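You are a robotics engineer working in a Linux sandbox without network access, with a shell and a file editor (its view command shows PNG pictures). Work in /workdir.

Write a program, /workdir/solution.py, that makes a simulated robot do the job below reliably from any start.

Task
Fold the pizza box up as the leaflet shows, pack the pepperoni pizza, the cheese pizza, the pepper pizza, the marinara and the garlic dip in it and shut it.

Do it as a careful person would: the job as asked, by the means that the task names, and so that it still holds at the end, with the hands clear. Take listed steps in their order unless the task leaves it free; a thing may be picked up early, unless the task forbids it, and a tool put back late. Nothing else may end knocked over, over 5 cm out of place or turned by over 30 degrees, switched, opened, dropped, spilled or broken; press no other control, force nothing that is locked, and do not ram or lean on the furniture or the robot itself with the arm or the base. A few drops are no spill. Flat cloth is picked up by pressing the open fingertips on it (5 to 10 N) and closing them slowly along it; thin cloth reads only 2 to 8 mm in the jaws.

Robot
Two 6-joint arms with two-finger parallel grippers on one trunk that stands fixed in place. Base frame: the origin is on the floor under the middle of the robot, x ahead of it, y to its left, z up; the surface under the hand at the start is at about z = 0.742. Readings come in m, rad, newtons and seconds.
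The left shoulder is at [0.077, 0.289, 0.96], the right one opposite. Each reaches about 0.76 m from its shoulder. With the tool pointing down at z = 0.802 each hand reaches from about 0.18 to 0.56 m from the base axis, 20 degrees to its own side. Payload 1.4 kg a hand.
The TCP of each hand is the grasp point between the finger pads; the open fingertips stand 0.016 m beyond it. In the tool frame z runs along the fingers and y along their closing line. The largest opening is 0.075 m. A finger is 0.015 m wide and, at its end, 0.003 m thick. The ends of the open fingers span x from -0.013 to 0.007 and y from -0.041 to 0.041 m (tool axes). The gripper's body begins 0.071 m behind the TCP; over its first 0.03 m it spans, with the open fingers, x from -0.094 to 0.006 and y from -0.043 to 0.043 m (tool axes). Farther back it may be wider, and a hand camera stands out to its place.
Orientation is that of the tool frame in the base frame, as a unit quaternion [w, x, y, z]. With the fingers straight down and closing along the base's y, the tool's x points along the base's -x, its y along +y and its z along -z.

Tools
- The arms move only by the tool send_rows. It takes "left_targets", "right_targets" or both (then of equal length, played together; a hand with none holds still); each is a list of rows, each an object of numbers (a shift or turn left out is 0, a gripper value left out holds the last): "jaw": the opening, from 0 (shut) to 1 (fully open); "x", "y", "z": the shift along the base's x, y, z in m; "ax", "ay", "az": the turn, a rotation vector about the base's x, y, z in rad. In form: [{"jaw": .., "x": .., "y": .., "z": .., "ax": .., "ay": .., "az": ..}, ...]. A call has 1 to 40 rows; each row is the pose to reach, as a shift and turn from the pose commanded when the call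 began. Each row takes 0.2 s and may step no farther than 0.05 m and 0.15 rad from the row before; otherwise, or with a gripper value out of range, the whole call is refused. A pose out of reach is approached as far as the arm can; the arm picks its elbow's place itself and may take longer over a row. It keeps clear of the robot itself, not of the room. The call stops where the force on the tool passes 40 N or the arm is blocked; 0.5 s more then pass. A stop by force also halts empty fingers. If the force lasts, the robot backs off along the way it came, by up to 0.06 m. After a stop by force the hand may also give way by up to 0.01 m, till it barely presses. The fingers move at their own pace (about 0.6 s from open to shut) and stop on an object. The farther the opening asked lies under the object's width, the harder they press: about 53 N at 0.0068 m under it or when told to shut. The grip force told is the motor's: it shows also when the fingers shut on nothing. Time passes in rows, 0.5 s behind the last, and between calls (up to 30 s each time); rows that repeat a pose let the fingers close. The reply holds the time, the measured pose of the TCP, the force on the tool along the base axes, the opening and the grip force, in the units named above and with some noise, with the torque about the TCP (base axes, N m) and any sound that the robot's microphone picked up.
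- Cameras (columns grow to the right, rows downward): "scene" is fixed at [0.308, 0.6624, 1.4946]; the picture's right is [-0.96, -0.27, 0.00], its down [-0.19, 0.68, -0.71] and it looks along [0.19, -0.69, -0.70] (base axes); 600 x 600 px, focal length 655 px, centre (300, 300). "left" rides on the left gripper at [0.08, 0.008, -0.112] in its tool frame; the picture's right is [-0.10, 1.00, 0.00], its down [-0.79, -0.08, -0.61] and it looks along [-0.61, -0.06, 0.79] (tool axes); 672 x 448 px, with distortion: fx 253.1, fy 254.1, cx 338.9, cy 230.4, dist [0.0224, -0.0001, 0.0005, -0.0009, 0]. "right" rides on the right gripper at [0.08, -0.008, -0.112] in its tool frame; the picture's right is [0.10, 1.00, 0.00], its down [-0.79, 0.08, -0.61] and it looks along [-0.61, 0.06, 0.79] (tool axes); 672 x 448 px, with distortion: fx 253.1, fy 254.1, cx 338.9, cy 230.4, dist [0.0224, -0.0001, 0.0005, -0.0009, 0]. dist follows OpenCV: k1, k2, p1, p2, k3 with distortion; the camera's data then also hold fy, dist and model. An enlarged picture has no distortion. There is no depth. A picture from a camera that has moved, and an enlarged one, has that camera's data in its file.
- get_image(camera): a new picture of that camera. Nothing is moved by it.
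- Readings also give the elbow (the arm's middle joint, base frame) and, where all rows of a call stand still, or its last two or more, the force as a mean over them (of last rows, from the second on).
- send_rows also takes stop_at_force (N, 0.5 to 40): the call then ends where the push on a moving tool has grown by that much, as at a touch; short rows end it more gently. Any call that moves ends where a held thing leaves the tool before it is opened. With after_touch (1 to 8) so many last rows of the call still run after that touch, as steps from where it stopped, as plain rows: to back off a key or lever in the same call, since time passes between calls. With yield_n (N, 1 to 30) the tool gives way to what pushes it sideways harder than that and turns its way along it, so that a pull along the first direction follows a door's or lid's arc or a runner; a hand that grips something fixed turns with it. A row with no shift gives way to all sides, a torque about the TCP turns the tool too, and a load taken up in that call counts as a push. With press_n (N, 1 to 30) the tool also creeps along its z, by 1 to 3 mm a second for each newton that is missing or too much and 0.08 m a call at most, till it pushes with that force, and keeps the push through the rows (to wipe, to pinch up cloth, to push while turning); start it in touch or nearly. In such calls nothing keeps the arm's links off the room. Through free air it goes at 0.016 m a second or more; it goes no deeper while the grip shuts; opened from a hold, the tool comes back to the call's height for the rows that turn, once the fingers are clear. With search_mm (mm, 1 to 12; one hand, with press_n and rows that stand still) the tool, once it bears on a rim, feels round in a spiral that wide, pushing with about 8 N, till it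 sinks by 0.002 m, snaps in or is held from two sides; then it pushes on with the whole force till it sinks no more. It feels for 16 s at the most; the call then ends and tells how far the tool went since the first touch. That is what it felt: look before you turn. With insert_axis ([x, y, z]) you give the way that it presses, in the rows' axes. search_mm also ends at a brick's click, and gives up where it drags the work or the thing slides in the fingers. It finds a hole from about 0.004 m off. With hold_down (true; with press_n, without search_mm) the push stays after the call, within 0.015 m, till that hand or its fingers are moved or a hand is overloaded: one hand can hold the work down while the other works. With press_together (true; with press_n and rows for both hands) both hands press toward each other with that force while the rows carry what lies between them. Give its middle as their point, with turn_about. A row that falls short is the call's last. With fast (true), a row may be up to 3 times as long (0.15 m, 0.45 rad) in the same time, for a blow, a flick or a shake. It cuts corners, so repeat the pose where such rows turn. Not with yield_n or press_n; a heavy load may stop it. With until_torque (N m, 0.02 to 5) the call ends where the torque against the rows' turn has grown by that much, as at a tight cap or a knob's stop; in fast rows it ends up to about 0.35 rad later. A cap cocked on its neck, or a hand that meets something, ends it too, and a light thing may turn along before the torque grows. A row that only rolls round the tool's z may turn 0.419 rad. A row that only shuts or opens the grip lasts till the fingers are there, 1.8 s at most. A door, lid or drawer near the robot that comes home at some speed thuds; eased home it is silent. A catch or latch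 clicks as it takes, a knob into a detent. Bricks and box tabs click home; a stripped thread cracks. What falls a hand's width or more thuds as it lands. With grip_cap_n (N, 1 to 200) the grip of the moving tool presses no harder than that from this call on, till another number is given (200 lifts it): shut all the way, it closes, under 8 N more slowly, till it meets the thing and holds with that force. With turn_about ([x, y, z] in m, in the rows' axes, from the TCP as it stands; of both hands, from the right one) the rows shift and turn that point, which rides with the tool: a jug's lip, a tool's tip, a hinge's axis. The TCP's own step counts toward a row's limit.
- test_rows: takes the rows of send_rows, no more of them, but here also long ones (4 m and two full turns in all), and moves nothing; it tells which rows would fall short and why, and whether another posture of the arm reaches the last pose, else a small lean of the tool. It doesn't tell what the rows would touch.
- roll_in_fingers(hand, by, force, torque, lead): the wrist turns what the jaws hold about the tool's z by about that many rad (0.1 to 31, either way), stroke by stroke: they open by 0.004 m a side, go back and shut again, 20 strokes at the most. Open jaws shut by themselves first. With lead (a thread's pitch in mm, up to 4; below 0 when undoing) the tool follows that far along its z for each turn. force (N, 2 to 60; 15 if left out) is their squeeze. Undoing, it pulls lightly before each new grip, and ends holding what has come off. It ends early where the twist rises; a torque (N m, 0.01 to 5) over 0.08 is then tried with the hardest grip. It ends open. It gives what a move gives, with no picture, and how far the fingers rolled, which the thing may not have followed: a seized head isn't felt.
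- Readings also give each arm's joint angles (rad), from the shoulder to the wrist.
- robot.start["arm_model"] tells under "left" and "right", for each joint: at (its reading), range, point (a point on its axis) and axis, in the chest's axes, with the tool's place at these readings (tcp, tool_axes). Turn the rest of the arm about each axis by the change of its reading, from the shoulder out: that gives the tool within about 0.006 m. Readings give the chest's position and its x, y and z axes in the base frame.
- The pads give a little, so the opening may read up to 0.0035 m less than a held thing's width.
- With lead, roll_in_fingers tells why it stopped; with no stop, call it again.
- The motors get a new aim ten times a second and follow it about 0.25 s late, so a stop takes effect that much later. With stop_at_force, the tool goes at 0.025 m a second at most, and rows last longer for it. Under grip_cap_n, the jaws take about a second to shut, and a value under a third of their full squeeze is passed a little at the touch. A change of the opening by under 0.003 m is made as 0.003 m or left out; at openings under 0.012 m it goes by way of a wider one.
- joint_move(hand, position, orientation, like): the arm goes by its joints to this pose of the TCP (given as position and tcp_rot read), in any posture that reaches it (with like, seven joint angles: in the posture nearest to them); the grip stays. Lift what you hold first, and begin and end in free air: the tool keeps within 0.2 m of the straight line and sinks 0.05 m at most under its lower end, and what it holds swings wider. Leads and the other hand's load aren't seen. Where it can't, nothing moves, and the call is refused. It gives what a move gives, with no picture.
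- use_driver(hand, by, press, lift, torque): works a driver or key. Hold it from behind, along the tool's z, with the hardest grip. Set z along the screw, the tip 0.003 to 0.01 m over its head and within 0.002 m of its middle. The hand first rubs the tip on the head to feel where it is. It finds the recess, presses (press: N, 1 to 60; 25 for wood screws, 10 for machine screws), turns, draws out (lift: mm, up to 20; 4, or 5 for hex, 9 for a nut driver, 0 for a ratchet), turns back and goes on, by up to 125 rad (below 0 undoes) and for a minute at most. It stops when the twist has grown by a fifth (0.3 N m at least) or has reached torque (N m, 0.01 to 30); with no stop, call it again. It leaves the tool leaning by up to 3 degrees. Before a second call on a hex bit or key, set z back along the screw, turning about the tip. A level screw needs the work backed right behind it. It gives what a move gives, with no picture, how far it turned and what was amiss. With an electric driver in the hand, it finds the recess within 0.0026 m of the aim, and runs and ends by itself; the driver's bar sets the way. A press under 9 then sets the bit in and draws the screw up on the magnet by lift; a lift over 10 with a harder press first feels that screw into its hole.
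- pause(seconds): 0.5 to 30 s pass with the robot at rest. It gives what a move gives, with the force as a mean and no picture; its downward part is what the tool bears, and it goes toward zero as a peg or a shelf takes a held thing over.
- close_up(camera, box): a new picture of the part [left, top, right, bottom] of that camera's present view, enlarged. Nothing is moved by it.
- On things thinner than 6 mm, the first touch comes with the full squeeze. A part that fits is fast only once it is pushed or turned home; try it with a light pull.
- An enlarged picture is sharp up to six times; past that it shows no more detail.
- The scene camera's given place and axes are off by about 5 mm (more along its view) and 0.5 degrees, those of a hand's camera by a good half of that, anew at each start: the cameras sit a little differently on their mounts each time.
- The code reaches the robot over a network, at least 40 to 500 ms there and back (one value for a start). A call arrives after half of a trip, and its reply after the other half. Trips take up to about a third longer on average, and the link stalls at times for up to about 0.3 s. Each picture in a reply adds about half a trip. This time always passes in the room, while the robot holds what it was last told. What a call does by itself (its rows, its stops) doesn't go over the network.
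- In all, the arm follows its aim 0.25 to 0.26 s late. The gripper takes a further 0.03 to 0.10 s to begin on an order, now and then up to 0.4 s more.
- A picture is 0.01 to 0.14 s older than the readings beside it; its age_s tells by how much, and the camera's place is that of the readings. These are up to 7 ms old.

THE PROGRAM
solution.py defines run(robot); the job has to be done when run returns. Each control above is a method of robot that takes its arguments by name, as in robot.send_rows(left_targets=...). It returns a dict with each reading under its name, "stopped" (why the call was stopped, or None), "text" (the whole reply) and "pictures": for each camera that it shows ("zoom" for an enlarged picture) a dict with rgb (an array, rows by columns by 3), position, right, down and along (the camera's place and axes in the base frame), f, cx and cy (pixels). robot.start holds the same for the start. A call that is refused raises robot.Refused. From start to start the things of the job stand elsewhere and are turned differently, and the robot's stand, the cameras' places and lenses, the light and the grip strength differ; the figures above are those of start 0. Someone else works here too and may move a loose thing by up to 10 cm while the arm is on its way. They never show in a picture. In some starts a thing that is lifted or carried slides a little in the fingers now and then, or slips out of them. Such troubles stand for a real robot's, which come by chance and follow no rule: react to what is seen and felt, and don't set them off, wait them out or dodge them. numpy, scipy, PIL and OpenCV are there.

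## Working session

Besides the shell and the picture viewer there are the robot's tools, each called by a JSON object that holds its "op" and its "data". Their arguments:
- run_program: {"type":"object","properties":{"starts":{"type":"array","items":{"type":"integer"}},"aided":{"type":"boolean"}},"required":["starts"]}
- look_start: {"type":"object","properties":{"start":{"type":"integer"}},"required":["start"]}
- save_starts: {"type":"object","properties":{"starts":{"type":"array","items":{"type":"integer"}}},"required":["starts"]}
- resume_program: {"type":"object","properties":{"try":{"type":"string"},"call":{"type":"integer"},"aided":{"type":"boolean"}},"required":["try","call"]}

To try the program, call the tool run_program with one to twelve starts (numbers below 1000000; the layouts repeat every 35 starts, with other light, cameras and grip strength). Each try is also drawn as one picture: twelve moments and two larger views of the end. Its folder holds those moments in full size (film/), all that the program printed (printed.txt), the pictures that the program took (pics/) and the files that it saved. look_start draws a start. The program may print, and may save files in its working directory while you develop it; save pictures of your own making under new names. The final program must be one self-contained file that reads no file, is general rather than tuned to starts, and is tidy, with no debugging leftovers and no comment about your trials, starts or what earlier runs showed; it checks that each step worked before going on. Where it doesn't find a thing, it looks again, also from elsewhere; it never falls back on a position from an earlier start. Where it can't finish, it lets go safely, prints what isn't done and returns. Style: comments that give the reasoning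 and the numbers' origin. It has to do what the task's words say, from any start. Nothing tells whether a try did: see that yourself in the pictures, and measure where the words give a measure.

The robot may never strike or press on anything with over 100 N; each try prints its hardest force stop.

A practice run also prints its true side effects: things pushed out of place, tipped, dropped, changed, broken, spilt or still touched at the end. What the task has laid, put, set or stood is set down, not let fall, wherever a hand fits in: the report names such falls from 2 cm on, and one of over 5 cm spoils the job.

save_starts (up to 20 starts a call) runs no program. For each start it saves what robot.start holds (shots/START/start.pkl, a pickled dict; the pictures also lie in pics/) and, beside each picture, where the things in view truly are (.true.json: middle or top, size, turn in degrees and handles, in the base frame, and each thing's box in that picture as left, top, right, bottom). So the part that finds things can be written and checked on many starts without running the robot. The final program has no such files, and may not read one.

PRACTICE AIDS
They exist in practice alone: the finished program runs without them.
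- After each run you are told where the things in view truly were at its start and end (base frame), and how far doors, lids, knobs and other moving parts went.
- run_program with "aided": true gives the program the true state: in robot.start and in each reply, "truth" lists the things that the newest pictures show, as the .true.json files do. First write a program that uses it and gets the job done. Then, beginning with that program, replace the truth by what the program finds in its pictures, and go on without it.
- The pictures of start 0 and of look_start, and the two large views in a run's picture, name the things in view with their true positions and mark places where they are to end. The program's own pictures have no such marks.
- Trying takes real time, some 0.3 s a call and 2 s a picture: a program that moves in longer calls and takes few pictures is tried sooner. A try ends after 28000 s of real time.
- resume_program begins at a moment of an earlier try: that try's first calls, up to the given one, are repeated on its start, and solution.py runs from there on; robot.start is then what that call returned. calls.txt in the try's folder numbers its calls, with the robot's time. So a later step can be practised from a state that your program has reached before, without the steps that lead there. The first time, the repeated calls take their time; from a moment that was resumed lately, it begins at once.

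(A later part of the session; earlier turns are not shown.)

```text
truly, at the end (base frame, m): pizza box middle [0.368, -0.14, 0.732], turned -66.0 degrees; pepper pizza middle [0.418, -0.18, 0.742], turned -156.0 degrees; marinara middle [0.351, -0.191, 0.744], turned -79.0 degrees; garlic dip middle [0.316, -0.121, 0.744], turned 17.0 degrees; folded orange t-shirt middle [0.301, -0.422, 0.761], turned -92.0 degrees; orange t-shirt middle [0.373, 0.343, 0.757], its own corners (two of the hem, then the upper outer ends) [[0.392, 0.286, 0.736], [0.347, 0.315, 0.732], [0.407, 0.35, 0.731], [0.227, 0.35, 0.737]], the middle of its top edge [0.337, 0.385, 0.732], 20% lying open; folded orange t-shirt middle [0.298, -0.43, 0.74], turned -95.0 degrees; pizza box right side middle [0.406, -0.223, 0.756], turned to 89.3 degrees (shut 90.0, open 0.0); pizza box right lid wing middle [0.408, -0.216, 0.761], turned to 93.3 degrees (shut 90.0, open 0.0); pizza box wall top middle [0.301, -0.17, 0.781], turned to 85.8 degrees (shut 90.0, open 0.0); prize tray middle [0.52, -0.427, 0.745], turned -93.0 degrees; pizza box front wall middle [0.298, -0.171, 0.756], turned to 89.4 degrees (shut 90.0, open 0.0); pizza box lid flap middle [0.309, -0.167, 0.759], turned to 86.7 degrees (shut 90.0, open 0.0); pizza box inner wall middle [0.305, -0.169, 0.757], turned to 93.3 degrees (shut 90.0, open 0.0); pizza box lid middle [0.375, -0.137, 0.78], turned to 93.0 degrees (shut 90.0, open 0.0); pizza box right back ear middle [0.462, -0.168, 0.756], turned to 89.4 degrees (shut 90.0, open 0.0)
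truly, parts that move: pizza box back wall turns from 90 (shut) to 0 (open) degrees: -0 at the start, -1.2 to 90.5 on the way, 87.5 at the end; pizza box left side turns from 90 (shut) to 0 (open) degrees: 0 at the start, 0 to 152.7 on the way, 89.3 at the end; pizza box left back ear turns from 90 (shut) to 0 (open) degrees: 0 at the start, -47.1 to 152.4 on the way, 89.5 at the end; pizza box front wall turns from 90 (shut) to 0 (open) degrees: -0 at the start, -6.9 to 90.7 on the way, 89.4 at the end; pizza box right side turns from 90 (shut) to 0 (open) degrees: 0 at the start, 0 to 148.4 on the way, 89.3 at the end; pizza box right back ear turns from 90 (shut) to 0 (open) degrees: 0 at the start, -29.1 to 154.4 on the way, 89.4 at the end; pizza box wall top turns from 90 (shut) to 0 (open) degrees: -0 at the start, -0.3 to 87.8 on the way, 85.8 at the end; pizza box left front ear turns from 90 (shut) to 0 (open) degrees: -0 at the start, -46.6 to 140.5 on the way, 89.6 at the end

start 170: the program ran to its end; ended at 2698 s after 815 calls; force stops 0; side effects: none; picture: runs/103_start170/film.png
truly, at the start (base frame, m): pizza box middle [0.323, -0.149, 0.741], turned -100.0 degrees; pepperoni pizza middle [0.558, 0.107, 0.757], turned -92.0 degrees; pizza box inside top [0.325, -0.149, 0.743], turned -100.0 degrees; cheese pizza middle [0.484, 0.111, 0.757], turned -90.0 degrees; pepper pizza middle [0.41, 0.114, 0.757], turned -93.0 degrees; marinara middle [0.34, 0.157, 0.758], turned -93.0 degrees; garlic dip middle [0.336, 0.077, 0.758], turned -93.0 degrees; pizza box left side middle [0.344, -0.034, 0.741], turned to 0.0 degrees (shut 90.0, open 0.0); pizza box front wall middle [0.224, -0.131, 0.741], turned to -0.0 degrees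 (shut 90.0, open 0.0); pizza box left front ear middle [0.243, -0.016, 0.741], turned to -0.0 degrees (shut 90.0, open 0.0); pizza box back wall middle [0.423, -0.167, 0.741], turned to -0.0 degrees (shut 90.0, open 0.0); pizza box left back ear middle [0.443, -0.053, 0.741], turned to 0.0 degrees (shut 90.0, open 0.0); orange t-shirt middle [0.357, 0.361, 0.766], its own corners (two of the hem, then the upper outer ends) [[0.378, 0.305, 0.745], [0.332, 0.333, 0.741], [0.391, 0.369, 0.741], [0.211, 0.367, 0.747]], the middle of its top edge [0.321, 0.403, 0.741], 20% lying open; pizza box right side middle [0.303, -0.263, 0.741], turned to 0.0 degrees (shut 90.0, open 0.0); pizza box right back ear middle [0.402, -0.281, 0.741], turned to 0.0 degrees (shut 90.0, open 0.0); pizza box lid middle [0.518, -0.184, 0.741], turned to 0.0 degrees (shut 90.0, open 0.0)
truly, at the end (base frame, m): pizza box middle [0.355, -0.157, 0.741], turned -66.0 degrees; pizza box inside top [0.357, -0.156, 0.743], turned -66.0 degrees; pepper pizza middle [0.405, -0.199, 0.752], turned -157.0 degrees; marinara middle [0.337, -0.208, 0.753], turned -119.0 degrees; garlic dip middle [0.306, -0.136, 0.753], turned 7.0 degrees; folded orange t-shirt middle [0.292, -0.412, 0.771], turned -97.0 degrees; orange t-shirt middle [0.357, 0.361, 0.766], its own corners (two of the hem, then the upper outer ends) [[0.378, 0.305, 0.745], [0.332, 0.333, 0.741], [0.391, 0.369, 0.741], [0.211, 0.367, 0.747]], the middle of its top edge [0.321, 0.403, 0.741], 20% lying open; folded orange t-shirt middle [0.291, -0.422, 0.75], turned -98.0 degrees; pizza box right side middle [0.392, -0.241, 0.766], turned to 90.4 degrees (shut 90.0, open 0.0); pizza box right lid wing middle [0.394, -0.234, 0.77], turned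 to 91.0 degrees (shut 90.0, open 0.0); pizza box wall top middle [0.288, -0.187, 0.79], turned to 87.1 degrees (shut 90.0, open 0.0); pizza box front wall middle [0.285, -0.188, 0.766], turned to 89.4 degrees (shut 90.0, open 0.0); pizza box inner wall middle [0.291, -0.185, 0.766], turned to 92.1 degrees (shut 90.0, open 0.0); pizza box lid flap middle [0.295, -0.183, 0.767], turned to 86.0 degrees (shut 90.0, open 0.0); prize tray middle [0.516, -0.418, 0.755], turned -97.0 degrees; pizza box lid middle [0.362, -0.154, 0.789], turned to 93.7 degrees (shut 90.0, open 0.0)
truly, parts that move: pizza box left side turns from 90 (shut) to 0 (open) degrees: 0 at the start, 0 to 156.5 on the way, 89.4 at the end; pizza box front wall turns from 90 (shut) to 0 (open) degrees: -0 at the start, -4.2 to 90.7 on the way, 89.4 at the end; pizza box left front ear turns from 90 (shut) to 0 (open) degrees: -0 at the start, -59.6 to 136.9 on the way, 89.6 at the end; pizza box back wall turns from 90 (shut) to 0 (open) degrees: -0 at the start, -1.2 to 90.5 on the way, 87.5 at the end; pizza box left back ear turns from 90 (shut) to 0 (open) degrees: 0 at the start, -60 to 151.3 on the way, 89.4 at the end; pizza box right side turns from 90 (shut) to 0 (open) degrees: 0 at the start, 0 to 153.3 on the way, 90.4 at the end; pizza box right back ear turns from 90 (shut) to 0 (open) degrees: 0 at the start, -49.1 to 154.8 on the way, 89.5 at the end; pizza box lid turns from 90 (shut) to 0 (open) degrees: 0 at the start, -0.6 to 93.7 on the way, 93.7 at the end
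Trouble when trying to pack the garlic dip: the garlic dip isn't in the left hand
```

```bash
cd /workdir && diff -r src old/src_v21 && echo same_src; ./fin; cmp solution.py old/final_v21.py && echo final_restored; wc -l solution.py; ls runs/103_start175 | head; grep -n -i "stop" runs/103_start175/log.txt | head -30
```

```text
same_src
  2538  16675 132715 solution.py
final_restored
2538 solution.py
calls.txt
film
film.png
fit_000_scene.jpg
fit_003_left.jpg
fit_005_left.jpg
fit_007_left.jpg
fit_009_left.jpg
fit_012_right.jpg
fit_014_right.jpg
16:  TEXT stopped in row 1 (right hand): the force on the tool passed its limit at 75 N (the readings are from after the stop); the commanded pose is now the measured one
17:TROUBLE fold the left side up stopped in row 1 (right hand): the force on the tool passed its limit at 75 N (the readings are from after the stop); the commanded pose is now the measured one
315:#855 stop r tip [95.6 37.4 -2.5] err [-3.1 -1.3 -1.5] rot [-1.   0.5  0.1] F [-1.2 -0.2 22.1] gap 0.0/36.5 T rbe=90
```

```bash
cd /workdir; ls src; wc -l src/*
```

```text
01_geom.py
02_box.py
03_arm.py
04_solids.py
05_view.py
06_belief.py
07_find.py
08_motion.py
09_fold.py
10_front.py
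11_lid.py
12_food.py
13_pack.py
14_main.py
dev.py
    94 src/01_geom.py
   131 src/02_box.py
    61 src/03_arm.py
    89 src/04_solids.py
    75 src/05_view.py
   342 src/06_belief.py
    56 src/07_find.py
   500 src/08_motion.py
   276 src/09_fold.py
   169 src/10_front.py
   266 src/11_lid.py
   169 src/12_food.py
   245 src/13_pack.py
    96 src/14_main.py
   106 src/dev.py
  2675 total
```

```bash
cd /workdir && cmp solution.py old/final_v21.py && echo final_in_place; sed -n 1,40p runs/103_start175/log.txt | cut -c1-260; ls runs/103_start175 | head -60; ls runs/103_start175/film
```

```text
final_in_place
  look 000_scene q=0.68/0.67back,lf,lid/0.68/0.68back,lf,lid LOST T box=(313 -191 741 y-6 t0)
  look 000_scene q=0.32/0.26back,L,lf/0.16back,front,inner/0.27/0.70back,front,inner LOST 
  look 000_scene q=0.69/0.68back,lf,lid/0.69/0.68back,lf,lid LOST 
  look 003_left q=0.34/0.21back,front,inner/0.21back,front,inner/0.33/0.13back,front,inner/0.13back,front,inner LOST 
  look 003_left q=0.98 E dbox=[ 6.7 -9.2  2.2  2.1] 
  look 005_left q=0.95 E dbox=[-3.7 -1.   3.2  0.5] 
  look 007_left q=0.83  
  look 009_left q=0.87 E dbox=[-2.5  1.5 -2.3  0.7] 
  look 016_right q=0.94 E dbox=[ 0.2  1.8 -1.9  0.8] 
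  food 21l marinar1.00d(-1 3 -4)
  look 023_left q=0.85/0.85lip  
  food 23l cheese0.85 garlic0.98d(-1 4 1) marinar1.12 pepper0.97
  food 25l cheese1.09d(-0 5 0) peppero0.98d(-1 6 2)
MARK 0 call 26 t 94.90
chose right 0.0 prise_path (left 27 0 0 0 4 1) None
  TEXT stopped in row 1 (right hand): the force on the tool passed its limit at 75 N (the readings are from after the stop); the commanded pose is now the measured one
TROUBLE fold the left side up stopped in row 1 (right hand): the force on the tool passed its limit at 75 N (the readings are from after the stop); the commanded pose is now the measured one
  look 041_right q=0.95  T box=(313 -190 741 y-6 t0)
JOB fold the left side up #0 -> 0
chose right 0.0 prise_path (left 27 0 0 0 3 1) None
#50 lifted r tip [ -0.3 102.8  11. ] err [-0.3  1.1 -5.5] rot [ 0.3 -0.5  0.3] F [ 0.9  5.6 19. ] gap 47.3/0.0 T box=(312 -192 741 y-6 t0)
  look 053_right q=0.93  T box=(312 -195 741 y-6 t0)
chose right 0.0 prise_path (left 27 0 0 0 5 1) None
#62 lifted r tip [  0.2 101.3  11.5] err [ 0.2 -0.3 -5. ] rot [-0.1 -0.4  0. ] F [ 0.4  5.4 19.1] gap 48.8/4.1 T L=31 box=(312 -200 741 y-7 t0)
  look 065_right q=0.93  T L=13 box=(312 -201 741 y-6 t0)
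chose right 0.0 prise_path (left 27 0 0 0 4 1) None
#74 lifted r tip [ 0.9 98.4 11.6] err [ 0.9 -3.3 -4.9] rot [-0.7 -0.4  0.2] F [ 1.6  3.8 19.8] gap 49.5/5.5 T L=46 box=(313 -207 741 y-7 t0)
  look 077_right q=0.92  T L=22
JOB fold the left side up #1 -> 25
chose right 0.0 prise_path (left 27 0 0 0 5 1) None
#86 lifted r tip [-0.7 99.6 10.5] err [-0.7 -2.1 -6. ] rot [-0.9 -0.5 -0.2] F [ 0.4  5.6 22.9] gap 48.2/1.2 T L=60 box=(313 -205 741 y-7 t0)
  look 089_right q=0.92 E L=37(33) T L=33 box=(313 -206 741 y-7 t0)
chose right 1.1 fold_path (left (0 50 0 0 20 50) 155 {lbe:-22 lfe:-22} None 0) None
#98 over r tip [ 1.5 65.6 18.7] err [1.5 1.  6.1] rot [-0.2  0.4  0.1] F [-3.2  2.7 10. ] gap 4.4/52.7 T L=146 lbe=-12 lfe=-12 box=(312 -215 743 y-8 t2)
#99 set r tip [ 1.7 64.3 14.8] err [ 1.7 -0.2  2.2] rot [-0.3  0.3 -0. ] F [-1.1  0.2  2.6] gap 2.2/52.5 T L=152 lbe=-46 lfe=-46 box=(312 -215 743 y-8 t1)
  look 102_right q=0.95 E lfe=-22? T L=90 lbe=-25 box=(312 -209 741 y-7 t0)
  look 104_right q=0.93  T lfe=-24
JOB fold the left side up #2 -> 90
MARK 1 call 105 t 398.60
chose right 0.2 slide_path (left (35 50 0 0 23 0) (400 -197 739)) None
calls.txt
film
film.png
fit_000_scene.jpg
fit_003_left.jpg
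fit_005_left.jpg
fit_007_left.jpg
fit_009_left.jpg
fit_012_right.jpg
fit_014_right.jpg
fit_016_right.jpg
fit_018_right.jpg
fit_021_left.jpg
fit_023_left.jpg
fit_025_left.jpg
fit_029_right.jpg
fit_041_right.jpg
fit_043_right.jpg
fit_045_right.jpg
fit_053_right.jpg
fit_055_right.jpg
fit_057_right.jpg
fit_065_right.jpg
fit_067_right.jpg
fit_069_right.jpg
fit_077_right.jpg
fit_079_right.jpg
fit_081_right.jpg
fit_089_right.jpg
fit_091_right.jpg
fit_093_right.jpg
fit_102_right.jpg
fit_104_right.jpg
fit_107_right.jpg
fit_114_right.jpg
fit_116_right.jpg
fit_124_right.jpg
fit_126_right.jpg
fit_128_right.jpg
fit_136_right.jpg
fit_138_right.jpg
fit_140_right.jpg
fit_149_right.jpg
fit_152_right.jpg
fit_159_right.jpg
fit_162_left.jpg
fit_165_right.jpg
fit_177_right.jpg
fit_179_right.jpg
fit_182_right.jpg
fit_189_right.jpg
fit_192_left.jpg
fit_195_right.jpg
fit_207_right.jpg
fit_210_left.jpg
fit_213_right.jpg
fit_225_right.jpg
fit_229_left.jpg
fit_232_right.jpg
fit_244_right.jpg
00_0s.png
01_66s.png
02_113s.png
03_219s.png
04_383s.png
05_606s.png
06_948s.png
07_1348s.png
08_1701s.png
09_2045s.png
10_2577s.png
11_2934s.png
```

```bash
cd /workdir && cat src/09_fold.py
```

```text
# ---------------------------------------------------------------------------------------------
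# Moving the box about by a side wall. The wrists bend little, so each part of the job needs the
# box at its own distance.
# ---------------------------------------------------------------------------------------------

Grip = namedtuple("Grip", "along radius slant flip depth skew")


def pinch_step(belief, name, grip, folds, skew=0.0, spare=0.0):
    """The hand on a panel, with the creases at these angles.

    The fingers cross the panel's edge at (along, radius) of its crease's frame and reach that
    depth over it, slanted in its plane from square to the crease. With a skew the panel stands
    across the jaws: its edge on the outer pad, and the inner fingertip on its face.
    """
    frame = (belief.panel(name, folds) @ crease_frame(name, grip.along)
             @ pose((0, grip.radius, -CARD / 2), rx(skew - 90) @ ry(grip.slant)))
    gap = grip.depth * cos(grip.slant) * np.tan(np.radians(skew)) + CARD / cos(skew)
    return fingers_at(frame, (0, -gap / 2, -grip.depth), rz(grip.flip), min(gap + spare, OPEN),
                      squeeze=not spare, folds=folds)


def spaced(first, last, spacing=15):
    return np.linspace(first, last, 2 + int(abs(last - first) / spacing))


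def carry_path(belief, wall, grip, stages):
    """Hold the box by a wall and take it through these poses and crease angles."""
    around = pinch_step(belief, wall, grip, {}, spare=20)
    held = [pinch_step(belief, wall, grip, stage) for stage in [{}, *stages]]
    free = pinch_step(belief, wall, grip, stages[-1], spare=20)
    return [drawn_back(around, grip.depth + 20), around], held, [free, drawn_back(free, grip.depth + 20)]


def take_wall(cell, options):
    """Pinch a side wall. Gives the hand and the rest of the best of these carrying paths."""
    hand, make = cell.reach_for(options, touching=HANDS)
    near, held, leave = make()
    cell.move(hand, near, speed=60)
    cell.move(hand, held[:1], rest=4, grip_cap_n=50)
    cell.check_pinch(hand)
    return hand, held[1:], leave


def slide_path(belief, wall, grip, goal):
    return carry_path(belief, wall, grip, [{"box": between(belief.box, goal, share)} for share in (0.5, 1)])


def slide_options(belief, goal):
    """The hand grips toward the back, where the middle of the box's weight lies."""
    return [(abs(along - 40) / 30 + abs(slant) / 15, partial(slide_path, belief, wall, Grip(s * along, WALL, slant, flip, 23, 0), goal))
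            for (wall, s), along, slant, flip in itertools.product(zip(HANDS, (1, -1)), (0, -35, 35), (0, -15, 15, -30, 30), (0, 180))
            if belief[wall] > 60]


def slide_box(cell, goal):
    hand, held, leave = take_wall(cell, slide_options(cell.belief, goal))
    cell.move(hand, held, speed=25 if cell.packed else 80)    # jerks shift the food
    cell.work(hand, held[-1:], most=4)
    cell.move(hand, leave, speed=80)
    cell.belief.put_box(goal)
    cell.belief.box_may_slide(6)
    cell.inspect(hand)


def in_lane(cell, x, yaw=None, left=0):
    """A pose of the box on its first line or to the left of it, with its middle this far ahead of the robot."""
    place = cell.lane @ pose(((x - cell.lane[0, 3]) / cell.lane[0, 0], left, 0))
    return pose((*place[:2, 3], cell.belief["box"][2]), place[:3, :3] if yaw is None else rz(yaw))


def make_room(cell, places, rate, leeway=40, last_resorts=()):
    """Slide the box to the place that a task rates best. The first is preferred, and so is staying within its leeway."""
    belief, here = cell.belief, cell.belief.box
    least, best = np.inf, here
    for dislike, place in [(0, here), *((10, place) for place in places), *((55, place) for place in last_resorts)]:
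        cost = dislike + 10 * np.linalg.norm(place[:2, 3] - places[0][:2, 3]) / leeway
        if cost < least:
            belief.put_box(place)
            cost += rate(limit=min(least - cost, cell.TOO_TIGHT))[0]
            belief.put_box(here)
        if cost < least and place is not here:
            cost += cell.choose(slide_options(belief, place), HANDS)[0]
        if cost < least:
            least, best = cost, place
    if best is not here:
        slide_box(cell, best)


def approach(cell, distance, leeway, *task, **more):
    """Bring the box to about this distance, or to wherever a task has room, and reach for it."""
    places = [in_lane(cell, distance + share * leeway) for share in (0, -0.5, 0.5, -1, 1, 1.5)]
    # Turned across the lane, the lid may nudge the things beside it.
    turned = [place @ pose((0, 0, 0), rz(angle)) for place in places[:3] for angle in (8, -8)]
    make_room(cell, places, partial(cell.choose, *task, **more), leeway, turned)
    return cell.reach_for(*task, **more)


# ---------------------------------------------------------------------------------------------
# Folding. A crease takes about 0.15 N m. Pushed with a fingertip, that bends the soft arm by
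# centimetres; turned in a pinch, by a degree. So flaps are pinched wherever the wrist allows.
# ---------------------------------------------------------------------------------------------

KEPT = 0.6       # the share of a bend that a crease keeps ...
SETTING = 30     # ... when it has been held for so many seconds
FARTHEST = 155   # a crease bends no farther
ENOUGH_TO_PINCH = 25    # a flatter flap gives the jaws too little lever to stand it up


def prise_path(belief, name, tilt, along, lean, flip, dip, effort):
    """One fingertip pins the blank, the other pad catches a flap's edge, and the hand tips over.

    The outer tip first dips to the table, which is a card's thickness or 2.3 degrees lower. Card slips at
    0.4 of its load, so the arm pushes inward to share the squeeze between the pinning tip and the table.
    """
    frame, width = belief.box @ crease_frame(name, along), width_of(name)
    gap, spare, force = OPEN - 1, 5, 28
    pin = np.array([0, spare + width - gap, CARD / 2 + 5.5 * sin(abs(lean))])

    def step(angle, span, down=0, inward=0):
        step = fingers_at(frame, pin + rx(angle) @ (0, span / 2, 0), rx(angle) @ ry(lean) @ rz(flip), span)
        return bearing_on(step, apply(frame, pin + (0, 12 * (angle < 0), 0)), effort * frame[:3, :3] @ (0, -inward, -down))

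    def gripping(angle, inward):
        span = -pin[1] * cos(angle) + np.sqrt(width ** 2 - (pin[1] * sin(angle)) ** 2)
        return step(angle, span, force, inward)._replace(gap=span - 18)

    over, free = step(-dip, gap), step(tilt, gap)
    lift = [gripping(share * tilt, 6.5 - 2 * share) for share in (0, 0.5, 1)]
    return ([raised(over, 25), raised(over, 8)], [over, step(-dip, gap, force)], [gripping(-dip, 8.5)], lift,
            [step(tilt, gap, force), free, raised(free, 25)])


def prise(cell, name, places, distance, dip, attempt):
    """Bend a flap that lies too flat to be pinched. It gains about 18 degrees each time."""
    # The joints' friction shows in the force and can take it over the robot's limit, so every other attempt is gentler.
    belief, effort = cell.belief, 0.86 if attempt % 2 else 1
    options = [(abs(along) / 30 + abs(lean), partial(prise_path, belief, name, 27, along, lean, flip, dip, effort))
               for along, lean, flip in itertools.product(places, (0, -12, 12), (0, 180))]
    hand, make = approach(cell, *distance, options, touching=(name, PANELS[name][0]))
    near, down, catch, lift, leave = make()
    cell.settle(hand, near[1:])
    cell.move(hand, down, speed=50)
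    cell.move(hand, catch, rest=2, grip_cap_n=19 * effort)
    cell.move(hand, lift, speed=70)
    cell.wait(SETTING)
    show(cell,hand,'lifted')    # DEV
    cell.move(hand, leave[:1], speed=20, rest=2)
    cell.move(hand, leave[1:], speed=80, rest=1)
    belief.box_may_slide(5)
    belief.assume(name, belief[name] + 18, 10)
    # This view is along the crease. From over the box's middle, two angles can look alike.
    belief.see_box(cell.picture(hand))
    belief.box_may_slide(3)
    cell.inspect(hand)


def fold_path(belief, name, grip, farthest, others, weight_at=None, pressed=0):
    """Turn a panel in a pinch while other creases go to their angles, and keep a point of the box pressed down.

    Where the hand can't lie flat enough, the jaws ease and the upper fingertip presses the panel down for the last degrees.
    """
    first, final = belief[name], KEPT * farthest

    def step(angle, share, skew=0.0):
        folds = {other: belief[other] + share * (goal - belief[other]) for other, goal in others.items()}
        step = pinch_step(belief, name, grip, {**folds, name: angle}, skew)
        return step if weight_at is None or skew else bearing_on(step, apply(belief.box, weight_at), (0, 0, -4))

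    around = pinch_step(belief, name, grip, {}, grip.skew, 18 + 10 * sin(grip.slant) ** 2)
    shut = pinch_step(belief, name, grip, {}, grip.skew)
    upright = [step(first + grip.skew - skew, 0, skew) for skew in spaced(grip.skew, 0)[1:]]
    angles = spaced(first + grip.skew, farthest - pressed)[1:]
    over = [step(angle, number / len(angles)) for number, angle in enumerate(angles, 1)]
    last = max(final, first + grip.skew)
    back = [step(angle, 1) for angle in spaced(farthest - pressed, last)[1:]]
    if pressed:    # half way between straight down and square to the panel, neither the fingertip nor the box slides
        force = 15 * unit(belief.panel(name, {name: farthest})[:3, 2] - (0, 0, 1))
        loaded = bearing_on(over[-1], apply(over[-1].tool, TIP), force)
        eased = raised(loaded, -7)._replace(gap=CARD + 3 + grip.depth * sin(pressed), push=loaded.push, squeeze=False)
        over, back = over + [loaded, eased], [loaded, over[-1]] + back
    free = pinch_step(belief, name, grip, {**others, name: final}, last - final, 30)
    return ([drawn_back(around, grip.depth + 20), around], [shut] + upright, over,
            back + [raised(back[-1], 0), free, drawn_back(free, grip.depth + 20)])


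def fold(cell, name, hand, make, grip_force):
    """Pinch a flap, bend it beyond its place and hold it while the crease sets."""
    belief = cell.belief
    near, upright, over, leave = make()
    cell.settle(hand, near)
    cell.move(hand, upright[:1], rest=2, grip_cap_n=25)
    cell.move(hand, upright[1:], speed=50, rest=2)
    belief.loosen(name, 15)    # it is sought anew if the pinch has missed
    cell.check_pinch(hand)
    cell.move(hand, over, speed=90, grip_cap_n=grip_force)
    show(cell,hand,'over')    # DEV
    cell.wait(SETTING)
    show(cell,hand,'set')    # DEV
    cell.move(hand, leave, speed=90)
    belief.box_may_slide(6)
    for crease, angle in leave[-1].folds.items():
        belief.assume(crease, angle, 10 if carries(name, crease) or crease in belief.row_of(name) else 3)
    cell.inspect(hand)


def fold_flap(cell, name, farthest, attempt):
    """Fold a side wall or one of the lid's flaps, which has to lie well within reach for that."""
    belief, width = cell.belief, width_of(name)
    ends = far_edge(name)[:, 0]
    places = np.unique(np.clip((0, -25, 25, -50, 50), ends.min() + 6, ends.max() - 6))
    distance = (400, 80) if name in HANDS else (252, 20)
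    for error in np.roll((0, -0.9, 0.9), -attempt):    # the wrist's true tilt is uncertain by a degree
        if belief[name] < ENOUGH_TO_PINCH:
            prise(cell, name, places, distance, (3.3 if name == "lip" else 4.1) + error, attempt)
    if belief[name] < ENOUGH_TO_PINCH:
        return
    ears = {ear: -22 for ear in CREASES if PANELS[ear][0] == name}    # they meet the blank and bend back
    options = []
    # The side flaps have half a millimetre to spare inside the walls, so they need all the bend there is.
    endings = [(0, 10), (0, 14)] if "flap" in name else [(0, 0), (3, 0), (6, 0)]
    for along, slant, flip, lean, less, (short, pressed) in itertools.product(
            places, (0, -12, 12, -20, 20, -28, 28), (0, 180), (0, 8, -8, 16), (0, 3, 6), endings):
        depth = max(min(width * sin(belief[name]) - 2, 20) - less, 10)
        grip = Grip(along, width, slant, flip, depth, max(0, 90 - lean - belief[name]))
        if grip.skew <= 90 - ENOUGH_TO_PINCH:
            options.append((abs(along) / 30 + abs(slant) / 8 + abs(lean) / 8 + less + 2 * short + pressed / 2,
                            partial(fold_path, belief, name, grip, farthest - short, ears, None, pressed)))
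    fold(cell, name, *approach(cell, *distance, options, [name]), 40)


def fold_ear(cell, name, farthest, attempt):
    """Turn an ear in by its upper edge; where the wrist can't turn that far, a part of the way."""
    belief, wall = cell.belief, PANELS[name][0]
    up = np.sign(crease_frame(name)[1, 0] * crease_frame(name)[1, 3])    # the way along the crease to the top edge
    options = [(abs(slant) / 8 + less / 3 + (radius - 40) / 4 + skew / 3,
                partial(fold_path, belief, name, Grip(up * 22, radius, up * 90 + slant, flip, depth, skew),
                        min(farthest + 3 * attempt, FARTHEST + 3) - less, {wall: 88}, crease_frame(wall)[:3, 3]))
               for (radius, depth), slant, flip, skew, less
               in itertools.product(((40, 23), (49, 21)), (0, -15, 15), (0, 180), (0, 12, 22), (0, 8, 25, 45, 60, 75, 88))
               if KEPT * (farthest - less) > belief[name] + 12 or less == 0]
    fold(cell, name, *approach(cell, 400, 60, options, [name], held=ANYWHERE), 45)


def tipped(box, crease, angle):
    """The box's pose when it is tipped over one of the base's creases."""
    frame = crease_frame(crease)
    return box @ about(frame[:3, 3], -np.radians(angle) * frame[:3, 0])


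def tip_path(belief, wall, grip, crease, farthest):
    first, final = belief[crease], 0.5 * farthest
    stages = [{"box": tipped(belief.box, crease, angle), crease: max(angle, first)} for angle in spaced(0, farthest)[1:]]
    stages += [{"box": tipped(belief.box, crease, angle), crease: max(angle, final)} for angle in spaced(farthest, 0)[1:]]
    return carry_path(belief, wall, grip, stages)


def tip_box(cell, crease, farthest, distance, hold):
    """Tip the box by a side wall, so that the table bends the panels beyond a crease."""
    belief = cell.belief
    options = [(abs(along) / 30 + abs(slant) / 15 + less,
                partial(tip_path, belief, wall, Grip(along, WALL, slant, flip, 28, 0), crease, farthest - less))
               for wall, along, slant, flip, less in itertools.product(HANDS, (0, -35, 35), (0, -15, 15, -30, 30, -48, 48), (0, 180), (0, 10, 20))]
    make_room(cell, [in_lane(cell, distance + more) for more in (0, -30, 30)], partial(cell.choose, options, HANDS))
    hand, held, leave = take_wall(cell, options)
    cell.move(hand, held[:len(held) // 2], speed=80)
    show(cell,hand,'tipped');snap(cell,r=250)    # DEV
    cell.wait(hold)
    cell.move(hand, held[len(held) // 2:] + leave, speed=80)
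    belief.box_may_slide(8)
    for name in belief.row_of(crease):
        belief.loosen(name, 3)
    belief.assume(crease, leave[-1].folds[crease], 10)
    cell.inspect(hand, 2)
```

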